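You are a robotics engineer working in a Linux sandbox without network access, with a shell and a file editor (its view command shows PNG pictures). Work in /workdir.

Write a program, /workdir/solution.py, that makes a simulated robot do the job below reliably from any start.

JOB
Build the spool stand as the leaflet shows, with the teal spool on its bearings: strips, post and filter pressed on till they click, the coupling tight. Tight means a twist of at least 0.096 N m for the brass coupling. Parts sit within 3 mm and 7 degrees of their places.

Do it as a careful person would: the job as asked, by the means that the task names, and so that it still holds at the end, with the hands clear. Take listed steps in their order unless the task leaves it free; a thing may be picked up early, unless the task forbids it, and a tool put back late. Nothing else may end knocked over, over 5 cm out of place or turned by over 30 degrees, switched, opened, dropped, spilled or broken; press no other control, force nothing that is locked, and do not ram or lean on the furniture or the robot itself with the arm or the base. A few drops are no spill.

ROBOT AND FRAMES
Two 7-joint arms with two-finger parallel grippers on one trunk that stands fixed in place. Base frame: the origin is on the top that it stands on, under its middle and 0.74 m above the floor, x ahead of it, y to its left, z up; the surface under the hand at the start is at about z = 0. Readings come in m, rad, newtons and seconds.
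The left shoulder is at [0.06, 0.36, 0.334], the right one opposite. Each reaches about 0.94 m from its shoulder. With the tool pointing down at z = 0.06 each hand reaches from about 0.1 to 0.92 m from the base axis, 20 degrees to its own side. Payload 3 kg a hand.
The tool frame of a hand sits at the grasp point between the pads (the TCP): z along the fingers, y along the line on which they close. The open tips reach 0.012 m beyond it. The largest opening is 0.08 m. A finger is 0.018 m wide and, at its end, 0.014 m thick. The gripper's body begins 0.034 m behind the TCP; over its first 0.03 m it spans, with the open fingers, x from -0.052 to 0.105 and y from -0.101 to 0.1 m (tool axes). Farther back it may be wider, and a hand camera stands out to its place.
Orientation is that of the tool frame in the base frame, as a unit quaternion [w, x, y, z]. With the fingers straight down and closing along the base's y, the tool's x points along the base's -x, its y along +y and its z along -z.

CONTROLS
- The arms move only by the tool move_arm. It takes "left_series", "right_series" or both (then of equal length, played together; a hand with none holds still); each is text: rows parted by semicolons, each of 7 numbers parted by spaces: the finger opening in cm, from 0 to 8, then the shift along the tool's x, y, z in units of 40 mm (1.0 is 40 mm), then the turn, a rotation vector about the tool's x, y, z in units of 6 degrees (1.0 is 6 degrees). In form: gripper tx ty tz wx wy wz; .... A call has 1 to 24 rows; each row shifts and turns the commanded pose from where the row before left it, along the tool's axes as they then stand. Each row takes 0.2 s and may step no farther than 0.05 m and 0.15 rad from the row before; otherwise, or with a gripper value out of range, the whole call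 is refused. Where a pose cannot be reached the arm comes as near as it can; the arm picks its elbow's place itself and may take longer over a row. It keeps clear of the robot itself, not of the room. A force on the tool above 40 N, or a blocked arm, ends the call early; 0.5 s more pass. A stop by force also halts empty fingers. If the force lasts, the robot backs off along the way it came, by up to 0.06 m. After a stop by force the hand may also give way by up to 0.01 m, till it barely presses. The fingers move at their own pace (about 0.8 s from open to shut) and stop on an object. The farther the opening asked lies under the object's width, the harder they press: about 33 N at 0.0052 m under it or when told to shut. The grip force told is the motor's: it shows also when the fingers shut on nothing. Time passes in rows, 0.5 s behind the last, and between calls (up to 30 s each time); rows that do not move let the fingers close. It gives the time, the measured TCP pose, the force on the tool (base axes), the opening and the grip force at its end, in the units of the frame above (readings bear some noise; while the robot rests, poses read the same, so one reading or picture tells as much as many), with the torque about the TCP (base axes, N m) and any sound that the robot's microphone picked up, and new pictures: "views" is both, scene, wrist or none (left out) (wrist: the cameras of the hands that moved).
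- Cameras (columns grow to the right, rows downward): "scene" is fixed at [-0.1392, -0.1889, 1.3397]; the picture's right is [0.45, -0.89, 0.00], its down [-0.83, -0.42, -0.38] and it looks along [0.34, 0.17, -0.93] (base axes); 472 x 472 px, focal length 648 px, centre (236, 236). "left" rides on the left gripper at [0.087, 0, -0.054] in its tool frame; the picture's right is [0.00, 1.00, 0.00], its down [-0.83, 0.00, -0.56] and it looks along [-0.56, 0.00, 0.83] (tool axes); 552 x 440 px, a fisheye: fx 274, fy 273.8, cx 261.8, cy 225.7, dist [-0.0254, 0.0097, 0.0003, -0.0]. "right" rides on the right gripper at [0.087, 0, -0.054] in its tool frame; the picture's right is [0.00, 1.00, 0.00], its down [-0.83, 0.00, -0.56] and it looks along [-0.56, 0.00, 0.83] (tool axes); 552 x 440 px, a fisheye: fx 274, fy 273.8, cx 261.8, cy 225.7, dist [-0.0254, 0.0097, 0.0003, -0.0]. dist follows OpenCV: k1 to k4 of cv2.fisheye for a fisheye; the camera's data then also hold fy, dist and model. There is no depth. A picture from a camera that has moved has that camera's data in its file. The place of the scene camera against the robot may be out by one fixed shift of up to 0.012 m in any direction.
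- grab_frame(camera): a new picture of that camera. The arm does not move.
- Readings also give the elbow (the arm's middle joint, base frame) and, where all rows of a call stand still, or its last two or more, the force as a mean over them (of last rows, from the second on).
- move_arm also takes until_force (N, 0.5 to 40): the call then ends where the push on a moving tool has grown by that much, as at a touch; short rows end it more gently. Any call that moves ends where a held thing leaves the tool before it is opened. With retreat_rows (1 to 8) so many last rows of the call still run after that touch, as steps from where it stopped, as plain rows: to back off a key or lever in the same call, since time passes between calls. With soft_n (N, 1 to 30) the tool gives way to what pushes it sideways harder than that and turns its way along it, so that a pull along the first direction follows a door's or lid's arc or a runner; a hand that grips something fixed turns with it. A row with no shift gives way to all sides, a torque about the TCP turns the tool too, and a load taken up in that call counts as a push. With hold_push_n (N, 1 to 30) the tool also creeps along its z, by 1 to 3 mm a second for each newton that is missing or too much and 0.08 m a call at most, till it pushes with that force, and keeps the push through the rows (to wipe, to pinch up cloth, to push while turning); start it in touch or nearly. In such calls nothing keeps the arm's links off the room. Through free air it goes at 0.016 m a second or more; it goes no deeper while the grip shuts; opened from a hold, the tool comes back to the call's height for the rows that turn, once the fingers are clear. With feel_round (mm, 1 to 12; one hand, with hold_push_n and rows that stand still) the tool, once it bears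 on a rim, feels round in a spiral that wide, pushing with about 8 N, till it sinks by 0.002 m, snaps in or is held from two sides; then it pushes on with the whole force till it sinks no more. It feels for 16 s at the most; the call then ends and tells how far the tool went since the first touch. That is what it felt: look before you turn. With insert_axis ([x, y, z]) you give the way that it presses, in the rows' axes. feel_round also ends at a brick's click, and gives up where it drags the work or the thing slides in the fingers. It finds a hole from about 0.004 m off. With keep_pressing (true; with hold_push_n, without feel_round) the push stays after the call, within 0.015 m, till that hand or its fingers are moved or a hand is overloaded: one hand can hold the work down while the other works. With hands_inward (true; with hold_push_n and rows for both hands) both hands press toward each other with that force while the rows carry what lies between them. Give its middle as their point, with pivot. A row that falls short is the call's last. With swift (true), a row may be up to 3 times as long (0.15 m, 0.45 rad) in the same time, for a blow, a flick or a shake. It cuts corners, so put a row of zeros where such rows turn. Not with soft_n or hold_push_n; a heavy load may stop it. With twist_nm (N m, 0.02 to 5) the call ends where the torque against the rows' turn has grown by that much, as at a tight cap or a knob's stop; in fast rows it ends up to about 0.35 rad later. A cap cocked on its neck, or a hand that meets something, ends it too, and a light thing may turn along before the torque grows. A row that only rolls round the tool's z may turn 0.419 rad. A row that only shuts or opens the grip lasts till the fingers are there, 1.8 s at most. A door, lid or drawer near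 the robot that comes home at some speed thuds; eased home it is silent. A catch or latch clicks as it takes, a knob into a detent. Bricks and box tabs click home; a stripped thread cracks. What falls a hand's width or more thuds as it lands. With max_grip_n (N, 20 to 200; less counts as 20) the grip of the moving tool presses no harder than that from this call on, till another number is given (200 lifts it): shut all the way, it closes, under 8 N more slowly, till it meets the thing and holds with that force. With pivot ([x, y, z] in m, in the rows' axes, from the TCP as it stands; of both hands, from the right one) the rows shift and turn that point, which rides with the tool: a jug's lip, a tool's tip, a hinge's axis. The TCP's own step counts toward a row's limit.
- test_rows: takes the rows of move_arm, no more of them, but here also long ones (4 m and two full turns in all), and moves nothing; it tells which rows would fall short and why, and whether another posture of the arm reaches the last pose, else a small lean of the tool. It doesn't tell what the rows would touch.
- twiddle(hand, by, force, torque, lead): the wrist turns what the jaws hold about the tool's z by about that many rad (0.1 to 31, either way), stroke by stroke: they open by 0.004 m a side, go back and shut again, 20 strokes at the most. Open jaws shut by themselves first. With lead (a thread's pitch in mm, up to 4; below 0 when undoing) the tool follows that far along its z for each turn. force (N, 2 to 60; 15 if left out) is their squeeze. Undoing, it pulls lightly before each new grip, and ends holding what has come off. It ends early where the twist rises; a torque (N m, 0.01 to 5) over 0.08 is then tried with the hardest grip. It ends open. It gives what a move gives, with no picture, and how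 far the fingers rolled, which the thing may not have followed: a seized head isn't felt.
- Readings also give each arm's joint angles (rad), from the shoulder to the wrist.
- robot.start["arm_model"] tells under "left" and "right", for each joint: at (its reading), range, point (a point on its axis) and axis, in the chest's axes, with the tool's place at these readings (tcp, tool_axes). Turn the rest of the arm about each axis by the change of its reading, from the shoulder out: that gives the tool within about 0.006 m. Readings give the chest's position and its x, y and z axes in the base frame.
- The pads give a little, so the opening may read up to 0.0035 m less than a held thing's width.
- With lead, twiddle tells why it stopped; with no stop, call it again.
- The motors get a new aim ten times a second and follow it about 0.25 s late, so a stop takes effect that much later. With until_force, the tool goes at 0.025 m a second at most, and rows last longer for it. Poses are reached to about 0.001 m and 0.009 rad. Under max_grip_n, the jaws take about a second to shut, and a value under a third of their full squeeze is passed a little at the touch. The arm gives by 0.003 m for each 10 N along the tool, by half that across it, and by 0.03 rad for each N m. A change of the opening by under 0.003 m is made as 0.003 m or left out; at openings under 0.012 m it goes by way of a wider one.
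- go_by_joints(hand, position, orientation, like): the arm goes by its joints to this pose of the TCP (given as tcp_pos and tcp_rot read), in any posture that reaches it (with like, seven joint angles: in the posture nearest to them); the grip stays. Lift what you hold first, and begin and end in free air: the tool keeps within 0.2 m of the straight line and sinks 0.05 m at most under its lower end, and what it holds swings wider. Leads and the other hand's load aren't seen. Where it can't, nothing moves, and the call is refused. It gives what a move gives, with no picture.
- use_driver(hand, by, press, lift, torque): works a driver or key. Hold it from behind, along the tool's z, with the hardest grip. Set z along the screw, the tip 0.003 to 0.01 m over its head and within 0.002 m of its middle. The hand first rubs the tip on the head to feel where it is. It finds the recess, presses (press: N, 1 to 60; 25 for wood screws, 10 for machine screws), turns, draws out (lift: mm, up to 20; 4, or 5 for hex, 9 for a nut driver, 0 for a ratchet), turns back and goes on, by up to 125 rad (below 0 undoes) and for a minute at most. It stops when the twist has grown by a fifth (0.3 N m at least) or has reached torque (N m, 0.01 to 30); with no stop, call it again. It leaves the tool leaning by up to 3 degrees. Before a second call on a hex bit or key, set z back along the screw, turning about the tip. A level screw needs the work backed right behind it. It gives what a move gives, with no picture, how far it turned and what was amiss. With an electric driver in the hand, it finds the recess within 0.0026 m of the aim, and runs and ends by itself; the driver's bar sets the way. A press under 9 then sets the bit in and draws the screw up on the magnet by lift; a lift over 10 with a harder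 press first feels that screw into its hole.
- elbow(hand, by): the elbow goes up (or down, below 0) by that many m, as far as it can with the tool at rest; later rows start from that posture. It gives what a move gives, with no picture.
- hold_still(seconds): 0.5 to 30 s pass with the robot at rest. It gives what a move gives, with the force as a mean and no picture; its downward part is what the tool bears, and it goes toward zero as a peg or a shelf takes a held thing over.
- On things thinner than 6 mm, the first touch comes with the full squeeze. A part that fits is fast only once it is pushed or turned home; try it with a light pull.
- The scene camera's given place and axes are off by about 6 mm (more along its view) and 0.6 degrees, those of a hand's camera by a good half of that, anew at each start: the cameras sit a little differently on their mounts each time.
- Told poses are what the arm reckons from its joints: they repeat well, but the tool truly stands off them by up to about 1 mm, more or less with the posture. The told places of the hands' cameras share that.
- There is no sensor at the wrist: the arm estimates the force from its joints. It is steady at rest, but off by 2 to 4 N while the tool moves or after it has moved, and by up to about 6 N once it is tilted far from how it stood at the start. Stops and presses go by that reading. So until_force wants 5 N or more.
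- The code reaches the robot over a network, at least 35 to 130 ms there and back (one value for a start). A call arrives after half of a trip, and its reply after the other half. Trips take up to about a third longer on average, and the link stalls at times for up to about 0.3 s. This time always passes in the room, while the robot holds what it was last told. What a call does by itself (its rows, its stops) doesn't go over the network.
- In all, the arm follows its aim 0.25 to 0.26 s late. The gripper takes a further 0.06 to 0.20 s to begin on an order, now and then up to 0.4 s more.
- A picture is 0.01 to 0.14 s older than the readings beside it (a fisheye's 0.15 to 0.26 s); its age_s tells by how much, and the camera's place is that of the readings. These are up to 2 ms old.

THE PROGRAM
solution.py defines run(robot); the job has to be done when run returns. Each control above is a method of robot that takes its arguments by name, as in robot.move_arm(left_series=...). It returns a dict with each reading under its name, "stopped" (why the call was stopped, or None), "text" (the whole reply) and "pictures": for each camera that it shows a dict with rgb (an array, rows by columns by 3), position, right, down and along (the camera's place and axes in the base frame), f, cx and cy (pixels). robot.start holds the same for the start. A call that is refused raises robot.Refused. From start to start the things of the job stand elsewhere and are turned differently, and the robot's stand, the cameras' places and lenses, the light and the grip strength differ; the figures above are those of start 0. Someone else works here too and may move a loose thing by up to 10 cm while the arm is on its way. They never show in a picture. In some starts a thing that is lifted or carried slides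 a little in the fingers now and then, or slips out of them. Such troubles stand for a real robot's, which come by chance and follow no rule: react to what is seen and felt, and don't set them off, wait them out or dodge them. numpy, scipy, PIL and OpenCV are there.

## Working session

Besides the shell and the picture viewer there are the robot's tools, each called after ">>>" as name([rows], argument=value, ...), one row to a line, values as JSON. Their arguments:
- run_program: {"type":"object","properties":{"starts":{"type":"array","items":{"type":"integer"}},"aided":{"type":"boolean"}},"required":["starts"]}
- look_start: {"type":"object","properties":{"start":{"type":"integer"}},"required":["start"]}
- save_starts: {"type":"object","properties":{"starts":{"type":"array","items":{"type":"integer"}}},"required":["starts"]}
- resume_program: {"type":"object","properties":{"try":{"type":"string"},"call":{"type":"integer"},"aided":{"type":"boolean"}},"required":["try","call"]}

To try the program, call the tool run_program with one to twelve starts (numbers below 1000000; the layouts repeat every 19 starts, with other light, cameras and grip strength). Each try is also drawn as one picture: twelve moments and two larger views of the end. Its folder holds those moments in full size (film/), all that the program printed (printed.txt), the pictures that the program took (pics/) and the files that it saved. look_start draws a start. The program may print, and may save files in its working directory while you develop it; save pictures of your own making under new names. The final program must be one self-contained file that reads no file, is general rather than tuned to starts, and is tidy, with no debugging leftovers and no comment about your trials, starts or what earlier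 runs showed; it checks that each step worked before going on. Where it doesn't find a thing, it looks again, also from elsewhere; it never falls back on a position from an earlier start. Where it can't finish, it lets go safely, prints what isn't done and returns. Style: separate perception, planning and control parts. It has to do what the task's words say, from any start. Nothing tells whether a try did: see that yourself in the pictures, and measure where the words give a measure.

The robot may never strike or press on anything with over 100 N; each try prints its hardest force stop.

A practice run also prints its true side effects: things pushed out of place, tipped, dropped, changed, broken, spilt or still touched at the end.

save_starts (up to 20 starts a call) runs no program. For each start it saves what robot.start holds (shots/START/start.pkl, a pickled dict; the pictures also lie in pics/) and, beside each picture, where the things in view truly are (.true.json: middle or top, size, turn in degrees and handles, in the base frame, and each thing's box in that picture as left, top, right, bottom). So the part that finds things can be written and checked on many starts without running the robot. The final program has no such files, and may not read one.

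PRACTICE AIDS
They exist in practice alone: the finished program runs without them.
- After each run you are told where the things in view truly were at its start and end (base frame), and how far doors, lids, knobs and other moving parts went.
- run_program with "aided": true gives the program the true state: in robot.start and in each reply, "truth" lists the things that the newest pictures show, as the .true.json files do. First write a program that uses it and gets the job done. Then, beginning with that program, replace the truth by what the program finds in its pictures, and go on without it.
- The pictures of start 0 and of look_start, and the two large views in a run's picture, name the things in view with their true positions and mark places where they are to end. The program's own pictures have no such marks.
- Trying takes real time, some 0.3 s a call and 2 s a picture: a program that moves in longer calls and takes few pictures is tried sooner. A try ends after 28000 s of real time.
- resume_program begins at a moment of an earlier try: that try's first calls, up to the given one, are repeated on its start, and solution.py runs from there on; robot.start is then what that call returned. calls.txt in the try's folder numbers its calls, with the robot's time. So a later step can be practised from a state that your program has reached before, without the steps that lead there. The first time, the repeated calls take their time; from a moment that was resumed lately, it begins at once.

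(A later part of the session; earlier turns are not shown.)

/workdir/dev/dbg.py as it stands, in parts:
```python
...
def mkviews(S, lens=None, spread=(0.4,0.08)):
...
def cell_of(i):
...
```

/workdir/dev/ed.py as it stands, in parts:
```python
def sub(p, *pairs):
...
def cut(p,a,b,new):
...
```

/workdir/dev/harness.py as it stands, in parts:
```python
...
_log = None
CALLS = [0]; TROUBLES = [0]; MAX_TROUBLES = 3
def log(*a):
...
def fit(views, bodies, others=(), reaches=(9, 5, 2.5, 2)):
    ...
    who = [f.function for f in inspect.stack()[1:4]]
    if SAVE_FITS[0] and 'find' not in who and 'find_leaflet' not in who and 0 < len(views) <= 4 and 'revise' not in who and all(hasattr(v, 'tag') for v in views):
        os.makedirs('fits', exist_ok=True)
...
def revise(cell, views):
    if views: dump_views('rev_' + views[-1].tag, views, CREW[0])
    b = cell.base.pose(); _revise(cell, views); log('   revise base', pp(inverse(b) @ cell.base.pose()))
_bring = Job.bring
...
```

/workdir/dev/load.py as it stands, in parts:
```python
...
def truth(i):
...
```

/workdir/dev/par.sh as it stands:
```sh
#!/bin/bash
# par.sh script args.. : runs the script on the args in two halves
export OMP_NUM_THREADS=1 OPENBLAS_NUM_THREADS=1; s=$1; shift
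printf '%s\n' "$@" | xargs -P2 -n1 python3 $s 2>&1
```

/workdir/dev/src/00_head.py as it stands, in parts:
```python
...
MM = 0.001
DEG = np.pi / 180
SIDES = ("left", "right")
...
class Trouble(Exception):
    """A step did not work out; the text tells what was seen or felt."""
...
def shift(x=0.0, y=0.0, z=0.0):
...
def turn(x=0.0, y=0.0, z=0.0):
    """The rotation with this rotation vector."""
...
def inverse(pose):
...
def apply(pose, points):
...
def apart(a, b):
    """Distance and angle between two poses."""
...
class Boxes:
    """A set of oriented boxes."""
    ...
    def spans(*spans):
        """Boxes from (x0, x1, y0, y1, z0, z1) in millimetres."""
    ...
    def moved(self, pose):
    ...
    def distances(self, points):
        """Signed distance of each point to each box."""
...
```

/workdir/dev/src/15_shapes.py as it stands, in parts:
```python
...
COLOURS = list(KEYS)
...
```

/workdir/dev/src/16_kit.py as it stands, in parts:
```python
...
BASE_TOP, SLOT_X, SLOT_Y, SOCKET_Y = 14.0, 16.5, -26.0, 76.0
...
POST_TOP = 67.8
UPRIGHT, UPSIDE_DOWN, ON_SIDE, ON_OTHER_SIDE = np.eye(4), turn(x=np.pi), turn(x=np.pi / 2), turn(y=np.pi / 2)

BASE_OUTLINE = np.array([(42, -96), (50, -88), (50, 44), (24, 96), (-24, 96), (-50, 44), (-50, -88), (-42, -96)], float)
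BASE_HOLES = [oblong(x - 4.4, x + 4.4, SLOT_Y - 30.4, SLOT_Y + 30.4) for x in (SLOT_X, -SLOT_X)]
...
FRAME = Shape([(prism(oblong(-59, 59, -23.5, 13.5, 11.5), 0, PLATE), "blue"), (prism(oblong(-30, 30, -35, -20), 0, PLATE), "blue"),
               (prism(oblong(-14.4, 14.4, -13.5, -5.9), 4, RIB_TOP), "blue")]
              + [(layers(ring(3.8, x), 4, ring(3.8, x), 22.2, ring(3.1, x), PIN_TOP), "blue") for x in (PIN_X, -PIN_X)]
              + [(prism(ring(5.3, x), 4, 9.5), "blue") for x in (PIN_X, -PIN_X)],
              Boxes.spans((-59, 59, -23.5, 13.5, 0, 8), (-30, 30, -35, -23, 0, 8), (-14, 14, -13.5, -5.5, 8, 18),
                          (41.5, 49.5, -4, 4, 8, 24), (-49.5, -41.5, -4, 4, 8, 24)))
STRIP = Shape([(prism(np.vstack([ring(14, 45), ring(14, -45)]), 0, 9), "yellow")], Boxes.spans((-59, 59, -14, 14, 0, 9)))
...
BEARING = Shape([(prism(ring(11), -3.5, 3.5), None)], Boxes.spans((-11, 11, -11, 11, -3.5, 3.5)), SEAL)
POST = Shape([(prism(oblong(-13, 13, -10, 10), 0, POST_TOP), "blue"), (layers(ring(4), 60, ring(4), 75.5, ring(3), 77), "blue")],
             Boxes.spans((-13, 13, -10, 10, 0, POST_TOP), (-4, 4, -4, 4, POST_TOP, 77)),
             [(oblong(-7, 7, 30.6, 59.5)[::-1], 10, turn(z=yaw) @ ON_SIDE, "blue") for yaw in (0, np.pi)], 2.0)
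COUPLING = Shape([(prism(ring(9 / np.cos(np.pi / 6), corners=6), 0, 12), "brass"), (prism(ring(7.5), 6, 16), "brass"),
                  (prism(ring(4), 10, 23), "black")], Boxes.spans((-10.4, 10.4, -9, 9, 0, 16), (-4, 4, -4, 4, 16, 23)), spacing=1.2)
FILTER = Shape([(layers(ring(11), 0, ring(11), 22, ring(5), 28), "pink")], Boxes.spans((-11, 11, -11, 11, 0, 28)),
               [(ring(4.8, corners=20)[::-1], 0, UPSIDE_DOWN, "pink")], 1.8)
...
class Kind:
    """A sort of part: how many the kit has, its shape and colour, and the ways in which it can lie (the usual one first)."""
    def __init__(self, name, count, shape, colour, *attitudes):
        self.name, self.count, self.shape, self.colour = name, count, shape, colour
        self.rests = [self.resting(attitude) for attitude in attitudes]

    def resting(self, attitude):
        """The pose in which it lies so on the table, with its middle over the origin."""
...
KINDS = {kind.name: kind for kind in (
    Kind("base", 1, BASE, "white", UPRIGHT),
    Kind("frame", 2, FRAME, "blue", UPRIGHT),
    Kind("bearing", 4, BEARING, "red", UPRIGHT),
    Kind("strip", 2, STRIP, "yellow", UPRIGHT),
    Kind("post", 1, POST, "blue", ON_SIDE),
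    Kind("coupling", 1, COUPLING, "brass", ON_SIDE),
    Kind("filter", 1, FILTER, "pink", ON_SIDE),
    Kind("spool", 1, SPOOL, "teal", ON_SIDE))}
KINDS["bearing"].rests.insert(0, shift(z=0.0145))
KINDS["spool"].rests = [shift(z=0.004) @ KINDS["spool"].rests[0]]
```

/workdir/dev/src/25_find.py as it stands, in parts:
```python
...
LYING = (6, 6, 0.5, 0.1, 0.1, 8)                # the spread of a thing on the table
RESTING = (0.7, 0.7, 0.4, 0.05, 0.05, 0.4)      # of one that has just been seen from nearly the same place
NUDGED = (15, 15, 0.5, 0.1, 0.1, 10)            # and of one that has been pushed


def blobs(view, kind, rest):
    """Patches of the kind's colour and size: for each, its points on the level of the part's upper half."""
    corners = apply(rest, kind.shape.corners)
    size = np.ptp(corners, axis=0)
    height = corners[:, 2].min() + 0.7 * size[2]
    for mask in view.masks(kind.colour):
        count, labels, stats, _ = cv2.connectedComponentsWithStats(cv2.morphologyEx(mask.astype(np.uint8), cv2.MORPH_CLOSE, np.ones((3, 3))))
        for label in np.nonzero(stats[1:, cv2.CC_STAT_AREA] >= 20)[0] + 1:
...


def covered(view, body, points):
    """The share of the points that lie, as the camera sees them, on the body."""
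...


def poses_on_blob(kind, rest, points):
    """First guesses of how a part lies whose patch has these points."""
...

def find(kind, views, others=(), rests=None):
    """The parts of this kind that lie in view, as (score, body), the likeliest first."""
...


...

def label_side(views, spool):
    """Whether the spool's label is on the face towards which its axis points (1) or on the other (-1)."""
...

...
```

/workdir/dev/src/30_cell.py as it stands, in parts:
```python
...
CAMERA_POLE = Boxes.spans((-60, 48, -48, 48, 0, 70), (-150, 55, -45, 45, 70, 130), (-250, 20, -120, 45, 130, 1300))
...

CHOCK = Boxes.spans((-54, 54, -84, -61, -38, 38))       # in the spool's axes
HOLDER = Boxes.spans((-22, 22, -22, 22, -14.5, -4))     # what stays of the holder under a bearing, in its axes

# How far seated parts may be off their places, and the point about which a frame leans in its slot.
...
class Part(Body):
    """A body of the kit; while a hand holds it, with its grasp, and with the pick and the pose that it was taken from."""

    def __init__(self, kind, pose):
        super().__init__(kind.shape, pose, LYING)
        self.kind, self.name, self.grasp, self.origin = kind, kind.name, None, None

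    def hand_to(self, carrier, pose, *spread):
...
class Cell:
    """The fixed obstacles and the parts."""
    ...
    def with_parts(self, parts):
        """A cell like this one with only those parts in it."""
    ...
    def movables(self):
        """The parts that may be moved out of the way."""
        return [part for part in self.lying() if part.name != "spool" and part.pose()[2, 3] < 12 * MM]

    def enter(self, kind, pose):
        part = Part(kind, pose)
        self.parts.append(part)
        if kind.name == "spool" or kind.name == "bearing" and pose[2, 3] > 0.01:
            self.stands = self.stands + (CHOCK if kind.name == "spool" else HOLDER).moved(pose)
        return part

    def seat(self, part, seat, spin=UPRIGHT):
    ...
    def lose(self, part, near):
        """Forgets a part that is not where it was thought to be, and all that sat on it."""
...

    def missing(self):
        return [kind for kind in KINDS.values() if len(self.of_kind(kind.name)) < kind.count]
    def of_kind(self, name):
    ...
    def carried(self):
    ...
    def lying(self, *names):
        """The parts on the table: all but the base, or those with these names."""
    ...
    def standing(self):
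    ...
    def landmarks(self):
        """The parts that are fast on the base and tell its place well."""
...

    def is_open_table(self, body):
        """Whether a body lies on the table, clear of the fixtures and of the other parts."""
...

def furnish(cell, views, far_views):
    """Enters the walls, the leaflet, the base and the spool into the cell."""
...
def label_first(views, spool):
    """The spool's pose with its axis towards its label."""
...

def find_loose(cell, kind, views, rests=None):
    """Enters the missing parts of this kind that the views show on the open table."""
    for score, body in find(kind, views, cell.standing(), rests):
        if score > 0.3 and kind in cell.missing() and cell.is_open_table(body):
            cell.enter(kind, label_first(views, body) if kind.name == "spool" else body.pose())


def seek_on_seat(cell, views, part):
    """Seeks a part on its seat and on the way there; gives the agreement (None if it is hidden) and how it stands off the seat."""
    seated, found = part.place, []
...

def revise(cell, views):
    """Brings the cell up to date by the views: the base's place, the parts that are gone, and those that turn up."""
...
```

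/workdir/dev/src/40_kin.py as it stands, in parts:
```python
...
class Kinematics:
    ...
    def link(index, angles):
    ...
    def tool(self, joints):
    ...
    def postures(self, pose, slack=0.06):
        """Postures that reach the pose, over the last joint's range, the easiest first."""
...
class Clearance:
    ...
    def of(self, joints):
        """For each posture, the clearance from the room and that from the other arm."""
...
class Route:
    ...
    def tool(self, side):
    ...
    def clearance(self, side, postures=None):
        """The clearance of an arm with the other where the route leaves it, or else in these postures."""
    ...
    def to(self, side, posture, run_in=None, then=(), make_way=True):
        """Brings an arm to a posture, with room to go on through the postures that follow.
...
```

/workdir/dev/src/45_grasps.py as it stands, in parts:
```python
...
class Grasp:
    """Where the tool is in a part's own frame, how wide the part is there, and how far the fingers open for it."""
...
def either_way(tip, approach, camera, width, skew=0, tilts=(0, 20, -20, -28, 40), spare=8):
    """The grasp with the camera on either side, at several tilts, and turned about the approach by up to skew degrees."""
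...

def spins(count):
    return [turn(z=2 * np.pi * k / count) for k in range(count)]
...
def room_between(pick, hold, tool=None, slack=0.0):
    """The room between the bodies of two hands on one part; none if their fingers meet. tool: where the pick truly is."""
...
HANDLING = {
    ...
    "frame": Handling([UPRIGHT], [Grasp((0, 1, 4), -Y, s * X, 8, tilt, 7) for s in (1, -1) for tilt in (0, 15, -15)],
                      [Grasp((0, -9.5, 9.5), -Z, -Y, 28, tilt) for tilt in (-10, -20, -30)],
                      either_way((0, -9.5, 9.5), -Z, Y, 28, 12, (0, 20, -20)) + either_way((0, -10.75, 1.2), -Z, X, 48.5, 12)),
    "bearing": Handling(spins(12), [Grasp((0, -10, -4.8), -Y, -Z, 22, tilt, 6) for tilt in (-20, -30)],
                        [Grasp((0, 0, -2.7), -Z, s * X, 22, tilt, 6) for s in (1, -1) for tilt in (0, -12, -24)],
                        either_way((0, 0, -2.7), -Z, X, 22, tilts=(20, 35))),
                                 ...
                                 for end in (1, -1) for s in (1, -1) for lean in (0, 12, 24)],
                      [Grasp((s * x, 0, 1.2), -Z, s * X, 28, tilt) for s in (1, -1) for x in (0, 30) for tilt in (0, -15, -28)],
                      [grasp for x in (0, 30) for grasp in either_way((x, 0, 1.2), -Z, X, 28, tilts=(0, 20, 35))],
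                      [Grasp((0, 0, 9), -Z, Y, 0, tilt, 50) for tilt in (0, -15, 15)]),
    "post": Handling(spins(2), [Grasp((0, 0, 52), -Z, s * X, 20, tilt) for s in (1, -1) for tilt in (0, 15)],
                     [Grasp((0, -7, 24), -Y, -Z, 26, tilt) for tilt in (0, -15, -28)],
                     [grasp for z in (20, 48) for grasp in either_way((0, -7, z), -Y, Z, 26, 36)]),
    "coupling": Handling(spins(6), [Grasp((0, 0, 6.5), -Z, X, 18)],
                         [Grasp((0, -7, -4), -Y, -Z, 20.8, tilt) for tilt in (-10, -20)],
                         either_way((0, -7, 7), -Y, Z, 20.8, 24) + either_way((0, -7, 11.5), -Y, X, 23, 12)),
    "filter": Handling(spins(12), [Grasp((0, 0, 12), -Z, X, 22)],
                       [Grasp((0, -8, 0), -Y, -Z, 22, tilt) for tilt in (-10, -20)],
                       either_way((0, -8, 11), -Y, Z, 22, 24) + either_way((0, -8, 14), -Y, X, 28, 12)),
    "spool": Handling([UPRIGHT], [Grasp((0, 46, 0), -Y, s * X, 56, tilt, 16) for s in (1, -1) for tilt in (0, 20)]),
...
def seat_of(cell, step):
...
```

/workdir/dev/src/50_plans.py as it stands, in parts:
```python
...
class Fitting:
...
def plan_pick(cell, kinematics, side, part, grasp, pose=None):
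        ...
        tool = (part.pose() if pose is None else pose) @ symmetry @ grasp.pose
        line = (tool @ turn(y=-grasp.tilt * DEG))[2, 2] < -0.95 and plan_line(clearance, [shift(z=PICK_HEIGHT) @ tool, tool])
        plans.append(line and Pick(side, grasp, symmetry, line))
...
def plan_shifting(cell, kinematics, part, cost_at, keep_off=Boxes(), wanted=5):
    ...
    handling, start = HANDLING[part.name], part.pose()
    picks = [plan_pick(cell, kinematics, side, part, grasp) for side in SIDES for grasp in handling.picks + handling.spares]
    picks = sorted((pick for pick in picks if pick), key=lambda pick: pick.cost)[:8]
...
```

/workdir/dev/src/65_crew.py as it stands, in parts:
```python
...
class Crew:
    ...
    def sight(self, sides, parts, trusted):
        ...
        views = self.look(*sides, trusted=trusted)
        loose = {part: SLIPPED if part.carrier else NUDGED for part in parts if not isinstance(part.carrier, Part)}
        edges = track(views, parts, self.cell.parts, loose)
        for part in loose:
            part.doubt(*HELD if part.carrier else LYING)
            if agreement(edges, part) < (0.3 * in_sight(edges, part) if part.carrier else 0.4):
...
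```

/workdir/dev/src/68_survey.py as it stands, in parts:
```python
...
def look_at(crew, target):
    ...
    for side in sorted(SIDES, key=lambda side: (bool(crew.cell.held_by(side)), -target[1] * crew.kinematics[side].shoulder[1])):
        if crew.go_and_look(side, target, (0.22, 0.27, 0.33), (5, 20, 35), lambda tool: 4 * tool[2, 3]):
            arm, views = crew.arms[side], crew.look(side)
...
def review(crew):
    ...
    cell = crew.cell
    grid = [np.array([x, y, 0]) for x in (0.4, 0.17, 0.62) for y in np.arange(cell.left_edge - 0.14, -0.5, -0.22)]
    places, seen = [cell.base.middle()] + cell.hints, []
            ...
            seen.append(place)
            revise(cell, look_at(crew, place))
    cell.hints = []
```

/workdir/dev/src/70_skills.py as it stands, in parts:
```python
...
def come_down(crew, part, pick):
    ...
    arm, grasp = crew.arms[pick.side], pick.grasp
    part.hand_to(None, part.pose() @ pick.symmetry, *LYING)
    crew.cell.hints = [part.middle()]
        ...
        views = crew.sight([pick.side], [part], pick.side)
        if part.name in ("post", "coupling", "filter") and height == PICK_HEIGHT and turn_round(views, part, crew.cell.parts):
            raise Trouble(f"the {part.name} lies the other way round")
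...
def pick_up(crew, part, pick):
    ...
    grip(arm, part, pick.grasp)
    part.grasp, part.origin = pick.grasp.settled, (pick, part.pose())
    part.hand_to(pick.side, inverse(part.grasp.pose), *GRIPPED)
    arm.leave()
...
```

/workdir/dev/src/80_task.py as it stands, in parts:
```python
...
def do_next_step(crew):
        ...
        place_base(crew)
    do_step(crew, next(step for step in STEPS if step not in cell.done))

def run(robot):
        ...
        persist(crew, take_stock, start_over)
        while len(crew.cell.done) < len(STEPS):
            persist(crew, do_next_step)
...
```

View /workdir/tmp/a.png

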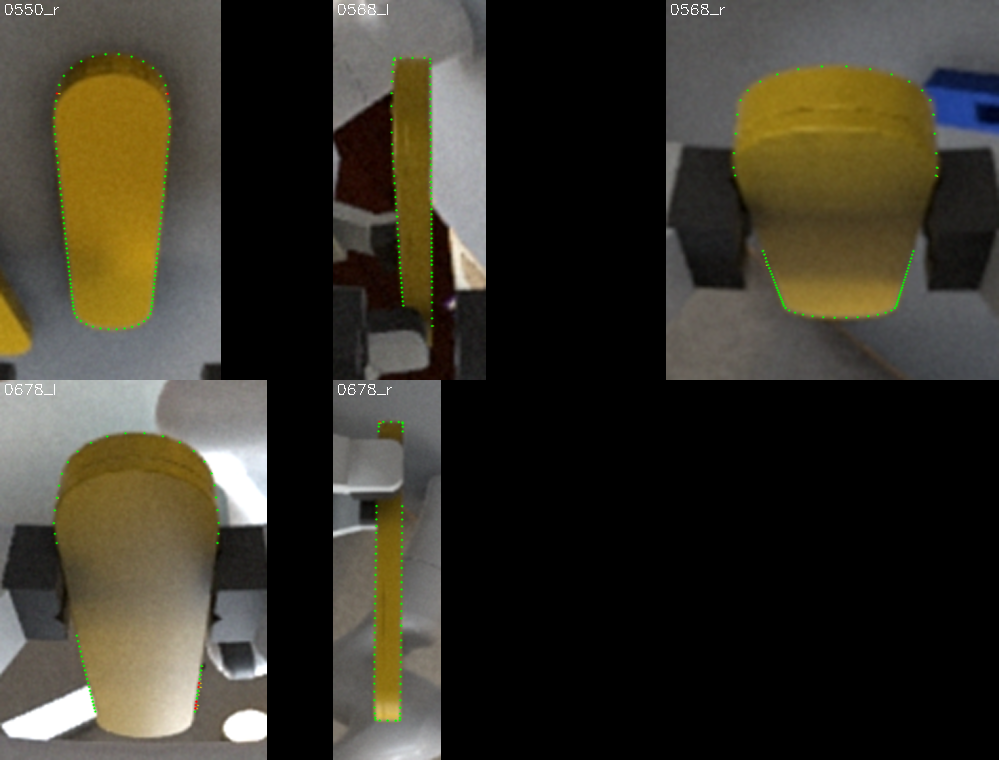

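```bash
cd /workdir && rm -rf dev/src_ctx11 && cp -r dev/src dev/src_ctx11 && cat dev/ed.py && python3 - <<'E'
import sys; sys.path.insert(0,'dev')
from ed import *
sub('16_kit.py','''    Kind("frame", 2, FRAME, "blue", UPRIGHT),
    Kind("bearing", 4, BEARING, "red", UPRIGHT),
    Kind("strip", 2, STRIP, "yellow", UPRIGHT),
    Kind("post", 1, POST, "blue", ON_SIDE),
    Kind("coupling", 1, COUPLING, "brass", ON_SIDE),
    Kind("filter", 1, FILTER, "pink", ON_SIDE),''','''    Kind("frame", 2, FRAME, "blue", UPRIGHT, ON_PINS, ON_SIDE, ON_SIDE.T),
    Kind("bearing", 4, BEARING, "red", UPRIGHT, ON_SIDE),
    Kind("strip", 2, STRIP, "yellow", UPRIGHT, UPSIDE_DOWN, ON_SIDE),
    Kind("post", 1, POST, "blue", ON_SIDE, ON_OTHER_SIDE, UPRIGHT),
    Kind("coupling", 1, COUPLING, "brass", ON_SIDE, UPRIGHT),
    Kind("filter", 1, FILTER, "pink", ON_SIDE, UPRIGHT),''',
'''turn(x=np.pi / 2), turn(y=np.pi / 2)
''','''turn(x=np.pi / 2), turn(y=np.pi / 2)
ON_PINS = turn(x=153.7 * DEG)       # a frame that lies on the tips of its pins and the edge of its tab
''',
'''KINDS["spool"].rests = [shift(z=0.004) @ KINDS["spool"].rests[0]]''','''KINDS["spool"].rests.insert(0, shift(z=0.004) @ KINDS["spool"].rests[0])''')

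sub('25_find.py','''NUDGED = (15, 15, 0.5, 0.1, 0.1, 10)            # and of one that has been pushed
''','''NUDGED = (15, 15, 0.5, 0.1, 0.1, 10)            # of one that has been pushed
LEANING = (6, 6, 5, 6, 6, 8)                    # and of one that leans on another
''',
'''def blobs(view, kind, rest):
    """Patches of the kind's colour and size: for each, its points on the level of the part's upper half."""
''','''def patches(view, colour, known):
    """The pixels of each patch of that colour, without those of the known bodies that have it."""
    taken = np.zeros(view.size[::-1], np.uint8)
    for body in known:
        points = apply(body.pose(view.tools), body.shape.points)
        if colour in [COLOURS[index] for index in body.shape.piece_colours if index >= 0] and view.shows(points).any():
            cv2.fillConvexPoly(taken, cv2.convexHull(view.project(points).round().astype(np.int32)), 1)
    for mask in view.masks(colour):
        mask = mask & ~cv2.dilate(taken, np.ones((5, 5)))
        _, labels, stats, _ = cv2.connectedComponentsWithStats(cv2.morphologyEx(mask, cv2.MORPH_CLOSE, np.ones((3, 3))))
        for label in np.nonzero(stats[1:, cv2.CC_STAT_AREA] >= 20)[0] + 1:
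            x, y, width, depth, area = stats[label]
            yield np.argwhere(labels[y:y + depth, x:x + width] == label)[::1 + area // 600, ::-1] + (x, y)


def blobs(view, kind, rest, known):
    """Patches of the kind's colour and size: for each, its points on the level of the part's upper half."""
''')
cut('25_find.py','''    for mask in view.masks(kind.colour):
        count, labels''','''def covered(''','''    for pixels in patches(view, kind.colour, known):
        points = view.on_level(pixels, height)
        if np.linalg.norm(points.mean(0)[:2] - view.camera[:2, 3]) < 1.3 * (view.camera[2, 3] - height):
            _, sides, _ = cv2.minAreaRect(points[:, :2].astype(np.float32))
            slack = 0.6 * size[2] + 6 * MM
            if all(0.55 * wanted < seen < 1.15 * wanted + slack for seen, wanted in zip(sorted(sides), sorted(size[:2]))):
                yield points


''')
cut('25_find.py','def find(kind,','def label_side(','''def candidates(kind, views, rest, known):
    """Bodies that lie so and match a patch in one view, each with that view and the patch's points."""
    seen = [(view, points) for view in map(View.steadied, views) for points in blobs(view, kind, rest, known)]
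    tried = []
    for view, points in sorted(seen, key=lambda one: np.linalg.norm(one[1].mean(0) - one[0].camera[:3, 3])):
        if sum(np.linalg.norm(points.mean(0) - middle) < 0.6 * kind.shape.radius for middle in tried) >= 2:
            continue
        tried.append(points.mean(0))
        span = kind.shape.radius / np.linalg.norm(points.mean(0) - view.camera[:3, 3]) * view.focal[0]
        trials = []
        for pose in poses_on_blob(kind, rest, points):
            body = Body(kind.shape, pose, (10, 10, 0.5, 0.1, 0.1, 20))
            edges = fit([view], [body], known, np.clip(span * np.array([0.3, 0.2, 0.1, 0.03]), 2, 16))
            trials.append((agreement(edges, body) + covered(view, body, points), body))
        trials = [body for score, body in sorted(trials, key=lambda trial: -trial[0]) if score > 1.15]
        other_way_round = [body for body in trials if apart(body.pose(), trials[0].pose())[1] > 2.6]
        yield from ((body, view, points) for body in trials[:1] + other_way_round[:1])


def find(kind, views, known=(), rests=None):
    """What may be parts of this kind, as (score, body), the likeliest first. With rests, they may also lean on something."""
    def scored(body, reaches, handicap):
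        edges = fit([view.steadied(3, 0.4) if rests is None else view.steadied(0.7, 0.1) for view in views], [body], known, reaches)
        return agreement(edges, body) + covered(view, body, points) / 2 - 0.5 - handicap, body

    found = []
    for rest in rests or kind.rests[:1]:
        for body, view, points in candidates(kind, views, rest, known):
            found.append(scored(body, (4, 2.5, 2), 0))
            if rests and found[-1][0] < 0.75:
                found.append(scored(Body(kind.shape, body.pose(), LEANING), (10, 7, 4, 2.5, 2), 0.2))
    return sorted(found, key=lambda one: -one[0])


def turn_round(views, body, others):
    """Turns a lying body over, or end for end, if the views bear that out much better; tells whether they do."""
    views, middle, others = [view.steadied() for view in views], body.shape.middle, [one for one in others if one is not body]
    twin = Body(body.shape, body.pose() @ shift(*middle) @ UPSIDE_DOWN @ shift(*-middle), NUDGED)
    marks = [np.concatenate([e.agreeing() for e in fit(views, [one], others, reaches)] + [np.zeros(1)])
             for one, reaches in ((body, (2,)), (twin, (36, 24, 16, 10, 6, 3, 2)))]
    before, after = ((2 * agreeing - 1).sum() / max(map(len, marks)) for agreeing in marks)
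    if after > before + 0.2:
        body.place = twin.place
    return body.place is twin.place


''')

sub('30_cell.py','''    def __init__(self, kind, pose):
        super().__init__(kind.shape, pose, LYING)
        self.kind, self.name, self.grasp, self.origin = kind, kind.name, None, None
''','''    def __init__(self, kind, pose, leans=False):
        self.kind, self.name, self.grasp, self.origin = kind, kind.name, None, None
        self.spread = LEANING if leans else LYING       # of its place while it lies about
        super().__init__(kind.shape, pose, self.spread)
''',
'''        return [part for part in self.lying() if part.name != "spool" and part.pose()[2, 3] < 12 * MM]

    def enter(self, kind, pose):
        part = Part(kind, pose)
        self.parts.append(part)
        if kind.name == "spool" or kind.name == "bearing" and pose[2, 3] > 0.01:
            self.stands = self.stands + (CHOCK if kind.name == "spool" else HOLDER).moved(pose)
        return part
''','''        return [part for part in self.lying() if part.name != "spool" and self.stands.distances(part.middle()[None]).min() > 6 * MM]

    def enter(self, kind, pose, leans=False):
        self.parts.append(Part(kind, pose, leans))
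        if kind.name in STANDS and abs(pose[2, 3] - kind.rests[0][2, 3]) < 1.5 * MM and not leans:
            self.stands = self.stands + STANDS[kind.name].moved(pose)
        return self.parts[-1]
''',
'''CHOCK = Boxes.spans((-54, 54, -84, -61, -38, 38))       # in the spool's axes
HOLDER = Boxes.spans((-22, 22, -22, 22, -14.5, -4))     # what stays of the holder under a bearing, in its axes
''','''# What stays behind when a part is taken, in the part's axes: the spool's chock, and a piece of the bearings' holder.
STANDS = {"spool": Boxes.spans((-54, 54, -84, -61, -38, 38)), "bearing": Boxes.spans((-22, 22, -22, 22, -14.5, -4))}
''')
cut('30_cell.py','    def is_open_table(','def furnish(','''    def may_lie(self, body):
        """Whether a body could lie where it is: on the table or the base, and clear of the fixtures and the other parts."""
        middle, bottom = body.middle(), apply(body.pose(), body.shape.corners)[:, 2].min()
        others = [part for part in self.standing() if part.name != "base" or middle[2] < BASE_TOP * MM]
        boxes = sum((part.boxes() for part in others), self.fixtures + CAMERA_POLE)
        afloat = bottom > 12.5 * MM and self.base.boxes().distances(middle[None] * (1, 1, 0)).min() > 0
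        within = -0.1 < middle[0] < self.far_edge and middle[1] < self.left_edge and bottom > -4 * MM
        return within and not afloat and boxes.distances(middle[None]).min() > 3 * MM

    def may_have_gone(self, part):
        """Whether a part is loose, or sits on the stand without being fast or held by another."""
        steps = {one: step for step, one in self.fitted.items()}
        if part not in steps or steps[part] not in self.done:
            return part.name != "base"
        follower = {"frame": ("bearing", *steps[part][1:], 1), "bearing": ("strip", *steps[part][1:2])}.get(part.name)
        return bool(follower) and follower not in self.fitted


''')
cut('30_cell.py','def find_loose(','def seek_on_seat(','''def find_loose(cell, kind, views, rests=None):
    """Enters the missing parts of this kind that the views show lying about."""
    for score, body in find(kind, views, cell.standing(), rests):
        apart_from_others = all(np.linalg.norm(body.middle() - other.middle()) > 0.02 for other in cell.lying(kind.name))
        if score > 0.3 and kind in cell.missing() and apart_from_others and cell.may_lie(body):
            cell.enter(kind, label_first(views, body) if kind.name == "spool" else body.pose(), body.place.spread[3] > DEG)


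''')
s=open('dev/src/30_cell.py').read()
s=s[:s.index('def revise(')]+'''def find_on_seat(cell, seat, views):
    """Enters a missing part if the views show it on its seat."""
    trial = cell.with_parts(cell.parts + [Part(KINDS[seat.name], UPRIGHT)])
    trial.seat(trial.parts[-1], seat)
    if (seek_on_seat(trial, views, trial.parts[-1])[0] or 0) > 0.6:
        cell.parts, cell.fitted = trial.parts, trial.fitted


def follow_base(cell, views):
    """Corrects the base's place if the views show it well."""
    base, known = cell.base.doubt(*LYING), cell.base.pose()
    edges = track(views, [base, *cell.landmarks()], cell.parts, {base: NUDGED})
    if agreement(edges, base, 100) < 0.5:
        found = find(KINDS["base"], views) if in_sight(edges, base, 100) else []
        base.hand_to(None, next((body.pose() for score, body in found if score > 0.5), known), *LYING)


def has_gone(cell, part, views):
    if part.carrier:
        score, _ = seek_on_seat(cell, views, part)
        return score is not None and score < 0.2
    edges = fit(views, [part.doubt(*part.spread)], cell.parts, (5, 3, 2))
    return in_sight(edges, part, 24) and agreement(edges, part) < 0.45


def revise(cell, views, place):
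    """Brings the cell up to date by views of a place: where the base is, which parts are gone, and which turn up."""
    views = [view.steadied(0.7, 0.1) for view in views]
    follow_base(cell, views)
    for part in cell.standing():
        near = part in cell.parts and np.linalg.norm((part.middle() - place)[:2]) < 0.13
        if near and cell.may_have_gone(part) and has_gone(cell, part, views):
            cell.lose(part, part.middle())
    step = cell.next_step()
    if step and step not in cell.fitted and KINDS[step[0]] in cell.missing():
        find_on_seat(cell, seat_of(cell, step), views)
    for kind in cell.missing():
        find_loose(cell, kind, views, kind.rests + [shift(z=BASE_TOP * MM) @ kind.resting(rest) for rest in kind.attitudes])


'''
open('dev/src/30_cell.py','w').write(s)
sub('30_cell.py','''    def missing(self):''','''    def next_step(self):
        return next((step for step in STEPS if step not in self.done), None)

    def missing(self):''')
sub('16_kit.py','''self.colour = name, count, shape, colour
''','''self.colour, self.attitudes = name, count, shape, colour, attitudes
''')
sub('80_task.py','do_step(crew, next(step for step in STEPS if step not in cell.done))','do_step(crew, cell.next_step())','while len(crew.cell.done) < len(STEPS):','while crew.cell.next_step():')
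sub('68_survey.py','revise(cell, look_at(crew, place))','revise(cell, look_at(crew, place), place)',
'np.arange(cell.left_edge - 0.14, -0.5, -0.22)]','np.arange(cell.left_edge - 0.14, cell.open_air[0, 1] - 0.25, -0.22)]',
'lambda tool: 4 * tool[2, 3]):','lambda tool: 4 * tool[2, 3] + 5 * (tool[2, 3] < 0.19)):')
sub('65_crew.py','''part: SLIPPED if part.carrier else NUDGED for''','''part: SLIPPED if part.carrier else np.maximum(NUDGED, part.spread) for''','part.doubt(*HELD if part.carrier else LYING)','part.doubt(*HELD if part.carrier else part.spread)')
sub('70_skills.py','part.hand_to(None, part.pose() @ pick.symmetry, *LYING)','part.hand_to(None, part.pose() @ pick.symmetry, *part.spread)',
'if part.name in ("post", "coupling", "filter") and','if part.name in ("strip", "post", "coupling", "filter") and',
'''    part.grasp, part.origin = pick.grasp.settled, (pick, part.pose())
''','''    part.grasp, part.origin, part.spread = pick.grasp.settled, (pick, part.pose()), LYING
''')
sub('50_plans.py','[2, 2] < -0.95 and','[2, 2] < -0.88 and','for grasp in handling.picks + handling.spares]','for grasp in handling.holds + handling.picks + handling.spares]')
sub('45_grasps.py','''def spins(count):''','''def any_way(tip, width, spare):
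    """Grasps from all sides on a small part that lies with its y upwards."""
    return [grasp for k in range(6) for grasp in either_way(tip, -Y, apply(turn(y=k * np.pi / 6), Z), width, spare=spare)]


def spins(count):''',
'''                      [Grasp((0, -9.5, 9.5), -Z, -Y, 28, tilt) for tilt in (-10, -20, -30)],
''','''                      [Grasp((0, -9.5, 9.5), -Z, -Y, 28, tilt) for tilt in (-10, -20, -30)]
                      + either_way((0, -38, 5.3), -ON_PINS[2, :3], ON_PINS[1, :3], 60, tilts=(0, -15, -28, 20))
                      + either_way((0, -21, 4), Y, X, 8, tilts=(0, 20)),
''',
'''                      [Grasp((s * x, 0, 1.2), -Z, s * X, 28, tilt) for s in (1, -1) for x in (0, 30) for tilt in (0, -15, -28)],
                      [grasp for x in (0, 30) for grasp in either_way((x, 0, 1.2), -Z, X, 28, tilts=(0, 20, 35))],
                      [Grasp((0, 0, 9), -Z, Y, 0, tilt, 50) for tilt in (0, -15, 15)]),
''','''                      [Grasp((s * x, 0, 4.5 - 3.3 * up), -up * Z, s * X, 28, tilt)
                       for s in (1, -1) for x in (0, 30) for tilt in (0, -15, -28) for up in (1, -1)],
                      [grasp for x in (0, 30) for up in (1, -1)
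                       for grasp in either_way((x, 0, 4.5 - 3.3 * up), -up * Z, X, 28, tilts=(0, 20, 35))],
                      [Grasp((0, 0, 4.5 + 4.5 * up), -up * Z, Y, 0, tilt, 50) for tilt in (0, -15, 15) for up in (1, -1)]),
''',
'''                     [Grasp((0, -7, 24), -Y, -Z, 26, tilt) for tilt in (0, -15, -28)],
                     [grasp for z in (20, 48) for grasp in either_way((0, -7, z), -Y, Z, 26, 36)]),
''','''                     [Grasp(24 * Z - 7 * up, -up, -Z, width, tilt) for tilt in (0, -15, -28) for up, width in ((Y, 26), (X, 20))],
                     [grasp for z in (20, 48) for up, width in ((Y, 26), (X, 20)) for grasp in either_way(z * Z - 7 * up, -up, Z, width, 36)]),
''',
'either_way((0, -7, 11.5), -Y, X, 23, 12)),','either_way((0, -7, 11.5), -Y, X, 23, 12), any_way((0, -7, 10), 19, 20)),',
'either_way((0, -8, 14), -Y, X, 28, 12)),','either_way((0, -8, 14), -Y, X, 28, 12), any_way((0, -8, 13), 22, 21)),')
E
sed -i 's/^def revise(cell, views):/def revise(cell, views, place):/; s/_revise(cell, views); log/_revise(cell, views, place); log/; s/^def _entered(self, kind, pose): log(.enter., kind.name, pp(pose)); return _enter(self, kind, pose)/def _entered(self, kind, pose, leans=False): log("enter", kind.name, pp(pose), "up", np.round(pose[2, :3], 2), "LEANS" * int(leans)); return _enter(self, kind, pose, leans)/; s/MAX_TROUBLES = 3/MAX_TROUBLES = 6/' dev/harness.py
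sed -i "s/'find' not in who and 'find_leaflet' not in who/not {'find', 'find_leaflet', 'candidates', 'has_gone', 'follow_base', 'find_on_seat'} \& set(who)/" dev/harness.py; grep -n "who" dev/harness.py | cut -c1-200; cat dev/t_find.py; cat dev/mkcells.py
```

```text
def sub(p, *pairs):
    p='/workdir/dev/src/'+p; s=open(p).read()
    for a,b in zip(pairs[::2],pairs[1::2]):
        assert a in s,(p,a); s=s.replace(a,b)
    open(p,'w').write(s)
def cut(p,a,b,new):
    p='/workdir/dev/src/'+p; s=open(p).read(); i=s.index(a); j=s.index(b,i) if b else len(s)
    open(p,'w').write(s[:i]+new+s[j:])
73:    who = [f.function for f in inspect.stack()[1:4]]
74:    if SAVE_FITS[0] and not {'find', 'find_leaflet', 'candidates', 'has_gone', 'follow_base', 'find_on_seat'} & set(who) and 0 < len(views) <= 4 and 'revise' not in who and all(hasattr(v, 'tag') fo
exec(open('dev/load.py').read())
import re
def fulltruth(i):
    T=truth(i)
    return T
NAMES={'base':'stand base','frame':'side frame','bearing':'ball bearing','strip':'strip','post':'post','coupling':'coupling','filter':'filter','spool':'filament'}
N={'frame':2,'bearing':4,'strip':2}
for i in map(int,sys.argv[1:]):
    V,_=mkviews(pickle.load(open(f'data/survey{i}.pkl','rb'))); T=truth(i); t0=time.time(); out=[]
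    for k,kind in KINDS.items():
        F=find(kind,V[2:]); o=[]
        for sc,b in F:
            d=[np.linalg.norm(b.middle()[:2]-t['centre'][:2]) for t in T if NAMES[k] in t['name']]
            o.append(f"{sc:.2f}"+(f"/{min(d)/MM:.0f}" if d and min(d)<0.03 else "?"))
            if k=='base': base=F[0][1]
        out.append(k[:2]+' '+' '.join(o[:N.get(k,1)+1]))
    e=find_table_edges(V); sc,L=find_leaflet(V[2:],e[1],base.middle()[1])
    lt=[t['centre'][:2] for t in T if t['name']=='leaflet']
    print(i,' | '.join(out),np.round(e,3),f"L{sc:.2f}",np.round((L.pose()[:2,3]-lt[0])/MM) if lt else '',f"{time.time()-t0:.0f}s")
exec(open('dev/load.py').read())
old=pickle.load(open('data/cells.pkl','rb'))
for i in range(19):
    S=pickle.load(open(f'data/survey{i}.pkl','rb')); V,_=mkviews(S)
    cell=Cell(S[0]['tools']); furnish(cell,V[2:],V[:2])
    sc,L=find_leaflet(V[2:],cell.far_edge,cell.base.middle()[1])
    T=[t for t in truth(i) if t['name']=='leaflet']
    t=min(T,key=lambda t:abs(t['centre'][1]-L.pose()[1,3]),default=dict(centre=[0,0,0]))
    print(i,f"{sc:.2f}",(L.pose()[:2,3]-t['centre'][:2]).round(3),round(yaw_of(L.pose())/DEG+90,1),f"le {cell.left_edge:.2f} fe {cell.far_edge:.2f} spool",cell.of_kind('spool')[0].middle().round(2))
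    old[i]['fx']=(cell.fixtures.poses,cell.fixtures.halves)
pickle.dump(old,open('data/cells.pkl','wb'))
```

```bash
cd /workdir && grep -h "enter bearing\|enter spool" runs/06*/log.txt | awk '{gsub(/\[ */,"["); print $3,$6}' | tr -d ']' | sort | awk '{a[$1]=a[$1]" "$2} END{for(k in a) print k,a[k]}' | cut -c1-600; python3 - <<'E'
import sys; sys.path.insert(0,'dev')
from ed import *
sub('30_cell.py','''        if kind.name in STANDS and abs(pose[2, 3] - kind.rests[0][2, 3]) < 1.5 * MM and not leans:
''','''        if kind.name == "spool" or kind.name == "bearing" and abs(pose[2, 3] - kind.rests[0][2, 3]) < 1.6 * MM and not leans:
''','kind.resting(rest) for rest in kind.attitudes','kind.resting(attitude) for attitude in kind.attitudes')
E
cat > dev/x_drop.py <<'E'

# ---- probe: drop parts and get them back ----
DROPS = 'strip frame post coupling filter bearing strip frame post coupling filter bearing strip frame'.split()
def truth_of(crew, name):
    return [(t['centre'], t.get('size'), t.get('turn')) for t in crew.link.readings.get('truth') or () if NAMES[name] in t['name']]
def _run(robot):
    global MAX_TROUBLES
    MAX_TROUBLES = 999
    crew = Crew(robot); persist(crew, take_stock, start_over); cell = crew.cell
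    rng = np.random.default_rng(int(os.getcwd().rsplit('_start', 1)[1]))
    def grab(crew, name):
        for _ in range(4):
            part = cell.carried()
            if part and part.grasp in HANDLING[name].holds: return part
            if part:
                rooms = {h: room_between(part.grasp, h, inverse(part.place.pose)) for h in HANDLING[name].holds if part.grasp in HANDLING[name].picks}
                if max(rooms.values(), default=0): hand_over(crew, part, max(rooms, key=rooms.get))
                else: put_back(crew, part)
                continue
            if not cell.lying(name): raise Trouble('none lying')
            other = cell.lying(name)[-1]; fittings = [Fitting(0, s, h, None, None) for s in SIDES for h in HANDLING[name].holds]
            plans = plan_transfers(cell, crew.kinematics, other, fittings)
            if plans: pick_up(crew, other, plans[0][1]); continue
            sh = plan_shifting(cell, crew.kinematics, other, lambda pose: min([p[0] for p in plan_transfers(cell, crew.kinematics, other, fittings, pose)], default=np.inf))
            if not sh: raise Trouble('no pick')
            move_aside(crew, other, *sh[1:])
        raise Trouble('no hold')
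    for name in DROPS:
        log('NOTE trial', name)
        if not cell.lying(name) or len(cell.of_kind(name)) < KINDS[name].count: log('NOTE skipped'); continue
        part = None
        for k in range(3):
            crew.note_troubles(k)
            try:
                if k: back_off(crew); review(crew)
                part = grab(crew, name); break
            except Trouble as t: log('NOTE failed', t)
        crew.note_troubles(0)
        if not part:
            back_off(crew); empty_hands(crew); continue
        arm = crew.arms[part.carrier]
        for _ in range(300):
            at = cell.base.middle()[:2] + rng.normal(size=2) * 0.09
            tool = shift(*at, rng.uniform(0.08, 0.18)) @ turn(*rng.normal(size=3) * (0.5, 0.5, 1.5)) @ DOWN
            Q = arm.kinematics.postures(tool, 0.2); air = cell.open_air
            route = len(Q) and (air[0] < tool[:3, 3]).all() and (tool[:3, 3] < air[1]).all() and crew.clearance(arm.side).of(Q[0]).min() > 0.02 and crew.route().to(arm.side, Q[0])
            if route: break
        try:
            crew.go(route); log('NOTE drop', name, np.round(arm.pose[:3, 3], 3), 'base', np.round(cell.base.middle()[:2], 3)); arm.set_grip(0.07); crew.link.call('hold_still', seconds=1.0)
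            cell.lose(part, arm.pose[:3, 3]); t0 = time.time(); review(crew)
        except Trouble as t: log('NOTE trouble', t)
        log('NOTE after', 'missing', [k.name for k in cell.missing()], f'{time.time() - t0:.0f}s', truth_of(crew, name))
E
python3 dev/build.py dev/harness.py dev/x_drop.py; cat > dev/t_find.py <<'E'
exec(open('dev/load.py').read())
NAMES={'base':'stand base','frame':'side frame','bearing':'ball bearing','strip':'strip','post':'post','coupling':'coupling','filter':'filter','spool':'filament'}
for i in map(int,sys.argv[1:]):
    S=pickle.load(open(f'data/survey{i}.pkl','rb')); V,_=mkviews(S); T=truth(i); t0=time.time()
    cell=Cell(S[0]['tools']); furnish(cell,V[2:],V[:2])
    for n in ('frame','strip','post','bearing','filter','coupling'): find_loose(cell,KINDS[n],V[2:])
    old=cell_of(i); out=[]
    for p in cell.parts:
        d,a=min((np.linalg.norm(p.middle()-o.middle()),min(apart(p.pose()@s,o.pose())[1] for s in HANDLING[p.name].symmetries)) for o in old.of_kind(p.name))
        if d>3*MM or a>8*DEG and p.name!='bearing': out.append(f"{p.name} {d/MM:.0f}mm {a/DEG:.0f}deg")
    print(i,'missing',[k.name for k in cell.missing()],*out,f"{time.time()-t0:.0f}s")
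E
dev/par.sh dev/t_find.py $(seq 0 18)
```

```text
spool  83.47 83.48 83.58 83.65 83.71 83.74 83.81 83.94 83.95 84.07 84.22 84.23 84.26
bearing  14.46 14.46 14.46 14.46 14.47 14.47 14.48 14.48 14.48 14.49 14.49 14.49 14.49 14.49 14.49 14.49 14.50 14.50 14.50 14.50 14.50 14.50 14.50 14.50 14.50 14.50 14.50 14.50 14.50 14.50 14.50 14.50 14.50 14.50 14.51 14.51 14.51 14.51 14.51 14.51 14.52 14.52 14.52 14.53 14.53 14.53 14.53 14.54
0 missing [] filter 2mm 174deg 8s
1 missing [] 9s
2 missing [] 10s
3 missing [] 10s
4 missing [] 9s
5 missing [] filter 2mm 176deg coupling 5mm 172deg 8s
7 missing [] 9s
6 missing [] frame 4mm 0deg 10s
8 missing [] 10s
9 missing [] 11s
10 missing [] 10s
11 missing [] filter 3mm 180deg 10s
12 missing [] 10s
13 missing [] filter 3mm 179deg 10s
14 missing [] 9s
15 missing [] filter 1mm 179deg 9s
16 missing [] 9s
17 missing [] filter 3mm 179deg 9s
18 missing [] 9s
```

>>> run_program(starts=[12,3], aided=true)

```text
start 12: the program ran to its end; ended at 1071 s after 899 calls; force stops 0; side effects: none; picture: runs/069_start12/film.png
truly, at the start (base frame, m): white stand base middle [0.309, -0.011, 0.007], turned -92.0 degrees; blue side frame middle [0.077, 0.128, 0.012], turned -173.0 degrees; blue side frame middle [0.322, 0.292, 0.012], turned 99.0 degrees; ball bearing middle [0.226, -0.153, 0.015], turned -90.0 degrees; ball bearing middle [0.268, -0.153, 0.015], turned -90.0 degrees; ball bearing middle [0.31, -0.153, 0.015], turned -90.0 degrees; ball bearing middle [0.352, -0.152, 0.015], turned -90.0 degrees; teal filament spool middle [0.402, -0.247, 0.084], turned 6.0 degrees; yellow cover strip middle [0.413, 0.16, 0.005], turned -102.0 degrees; yellow cover strip middle [0.471, 0.153, 0.005], turned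 -88.0 degrees; blue guide post middle [0.404, 0.306, 0.01], turned 16.0 degrees; brass coupling middle [0.36, 0.388, 0.009], turned -175.0 degrees; pink dust filter middle [0.207, 0.116, 0.011], turned -59.0 degrees; leaflet middle [0.623, -0.049, 0.133], turned -93.0 degrees; grey spool chock middle [0.402, -0.247, 0.011], turned -84.0 degrees; blue radio module middle [0.425, -0.395, 0.007], turned -90.0 degrees
truly, at the end (base frame, m): white stand base middle [0.309, -0.012, 0.007], turned -92.0 degrees; blue side frame middle [0.371, 0.073, 0.012], turned -180.0 degrees; blue side frame middle [0.322, 0.292, 0.012], turned 99.0 degrees; ball bearing middle [0.451, 0.15, 0.009], turned -13.0 degrees; ball bearing middle [0.268, -0.153, 0.015], turned -90.0 degrees; ball bearing middle [0.309, -0.153, 0.015], turned -92.0 degrees; ball bearing middle [0.353, -0.153, 0.015], turned -81.0 degrees; teal filament spool middle [0.402, -0.247, 0.084], turned 6.0 degrees; yellow cover strip middle [0.399, 0.049, 0.018], turned 100.0 degrees; yellow cover strip middle [0.471, 0.154, 0.005], turned -88.0 degrees; blue guide post middle [0.328, -0.145, 0.017], turned 64.0 degrees; brass coupling middle [0.25, 0.08, 0.009], turned 178.0 degrees; pink dust filter middle [0.077, 0.04, 0.011], turned 76.0 degrees; grey bearing holder middle [0.289, -0.153, 0.008], turned -90.0 degrees; grey spool chock middle [0.402, -0.247, 0.011], turned -84.0 degrees; leaflet middle [0.623, -0.049, 0.133], turned -93.0 degrees
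done 0 calls 899

start 3: the program ran to its end; ended at 1221 s after 1025 calls; force stops 0; side effects: none; picture: runs/069_start3/film.png
truly, at the start (base frame, m): white stand base middle [0.329, -0.006, 0.007], turned 87.0 degrees; blue side frame middle [0.478, 0.307, 0.012], turned 112.0 degrees; blue side frame middle [0.364, 0.135, 0.012], turned -92.0 degrees; ball bearing middle [0.174, -0.125, 0.015], turned -103.0 degrees; ball bearing middle [0.215, -0.134, 0.015], turned -103.0 degrees; ball bearing middle [0.256, -0.144, 0.015], turned -103.0 degrees; ball bearing middle [0.297, -0.153, 0.015], turned -103.0 degrees; teal filament spool middle [0.353, -0.26, 0.084], turned -12.0 degrees; yellow cover strip middle [0.428, 0.135, 0.005], turned -93.0 degrees; yellow cover strip middle [0.477, 0.153, 0.005], turned -91.0 degrees; blue guide post middle [0.266, 0.341, 0.01], turned 96.0 degrees; brass coupling middle [0.238, 0.272, 0.009], turned -83.0 degrees; pink dust filter middle [0.29, 0.191, 0.011], turned -32.0 degrees; leaflet middle [0.617, -0.002, 0.133], turned -91.0 degrees; blue radio module middle [0.425, -0.395, 0.007], turned -90.0 degrees; grey spool chock middle [0.353, -0.26, 0.011], turned -102.0 degrees
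truly, at the end (base frame, m): white stand base middle [0.329, -0.006, 0.007], turned 87.0 degrees; blue side frame middle [0.154, -0.007, 0.024], turned -20.0 degrees; blue side frame middle [0.361, 0.138, 0.012], turned -91.0 degrees; ball bearing middle [0.286, -0.083, 0.004], turned -100.0 degrees; ball bearing middle [0.215, -0.135, 0.015], turned -104.0 degrees; ball bearing middle [0.255, -0.145, 0.015], turned -102.0 degrees; ball bearing middle [0.298, -0.156, 0.015], turned -101.0 degrees; teal filament spool middle [0.353, -0.26, 0.084], turned -12.0 degrees; yellow cover strip middle [0.43, 0.135, 0.005], turned -91.0 degrees; yellow cover strip middle [0.348, 0.041, 0.019], turned -158.0 degrees; blue guide post middle [0.406, 0.165, 0.015], turned 179.0 degrees; brass coupling middle [0.277, -0.145, 0.013], turned -81.0 degrees; pink dust filter middle [0.423, -0.317, 0.011], turned 170.0 degrees; grey bearing holder middle [0.236, -0.14, 0.008], turned -104.0 degrees; blue radio module middle [0.425, -0.395, 0.007], turned -90.0 degrees; grey spool chock middle [0.353, -0.26, 0.011], turned -102.0 degrees
done 0 calls 1025
```

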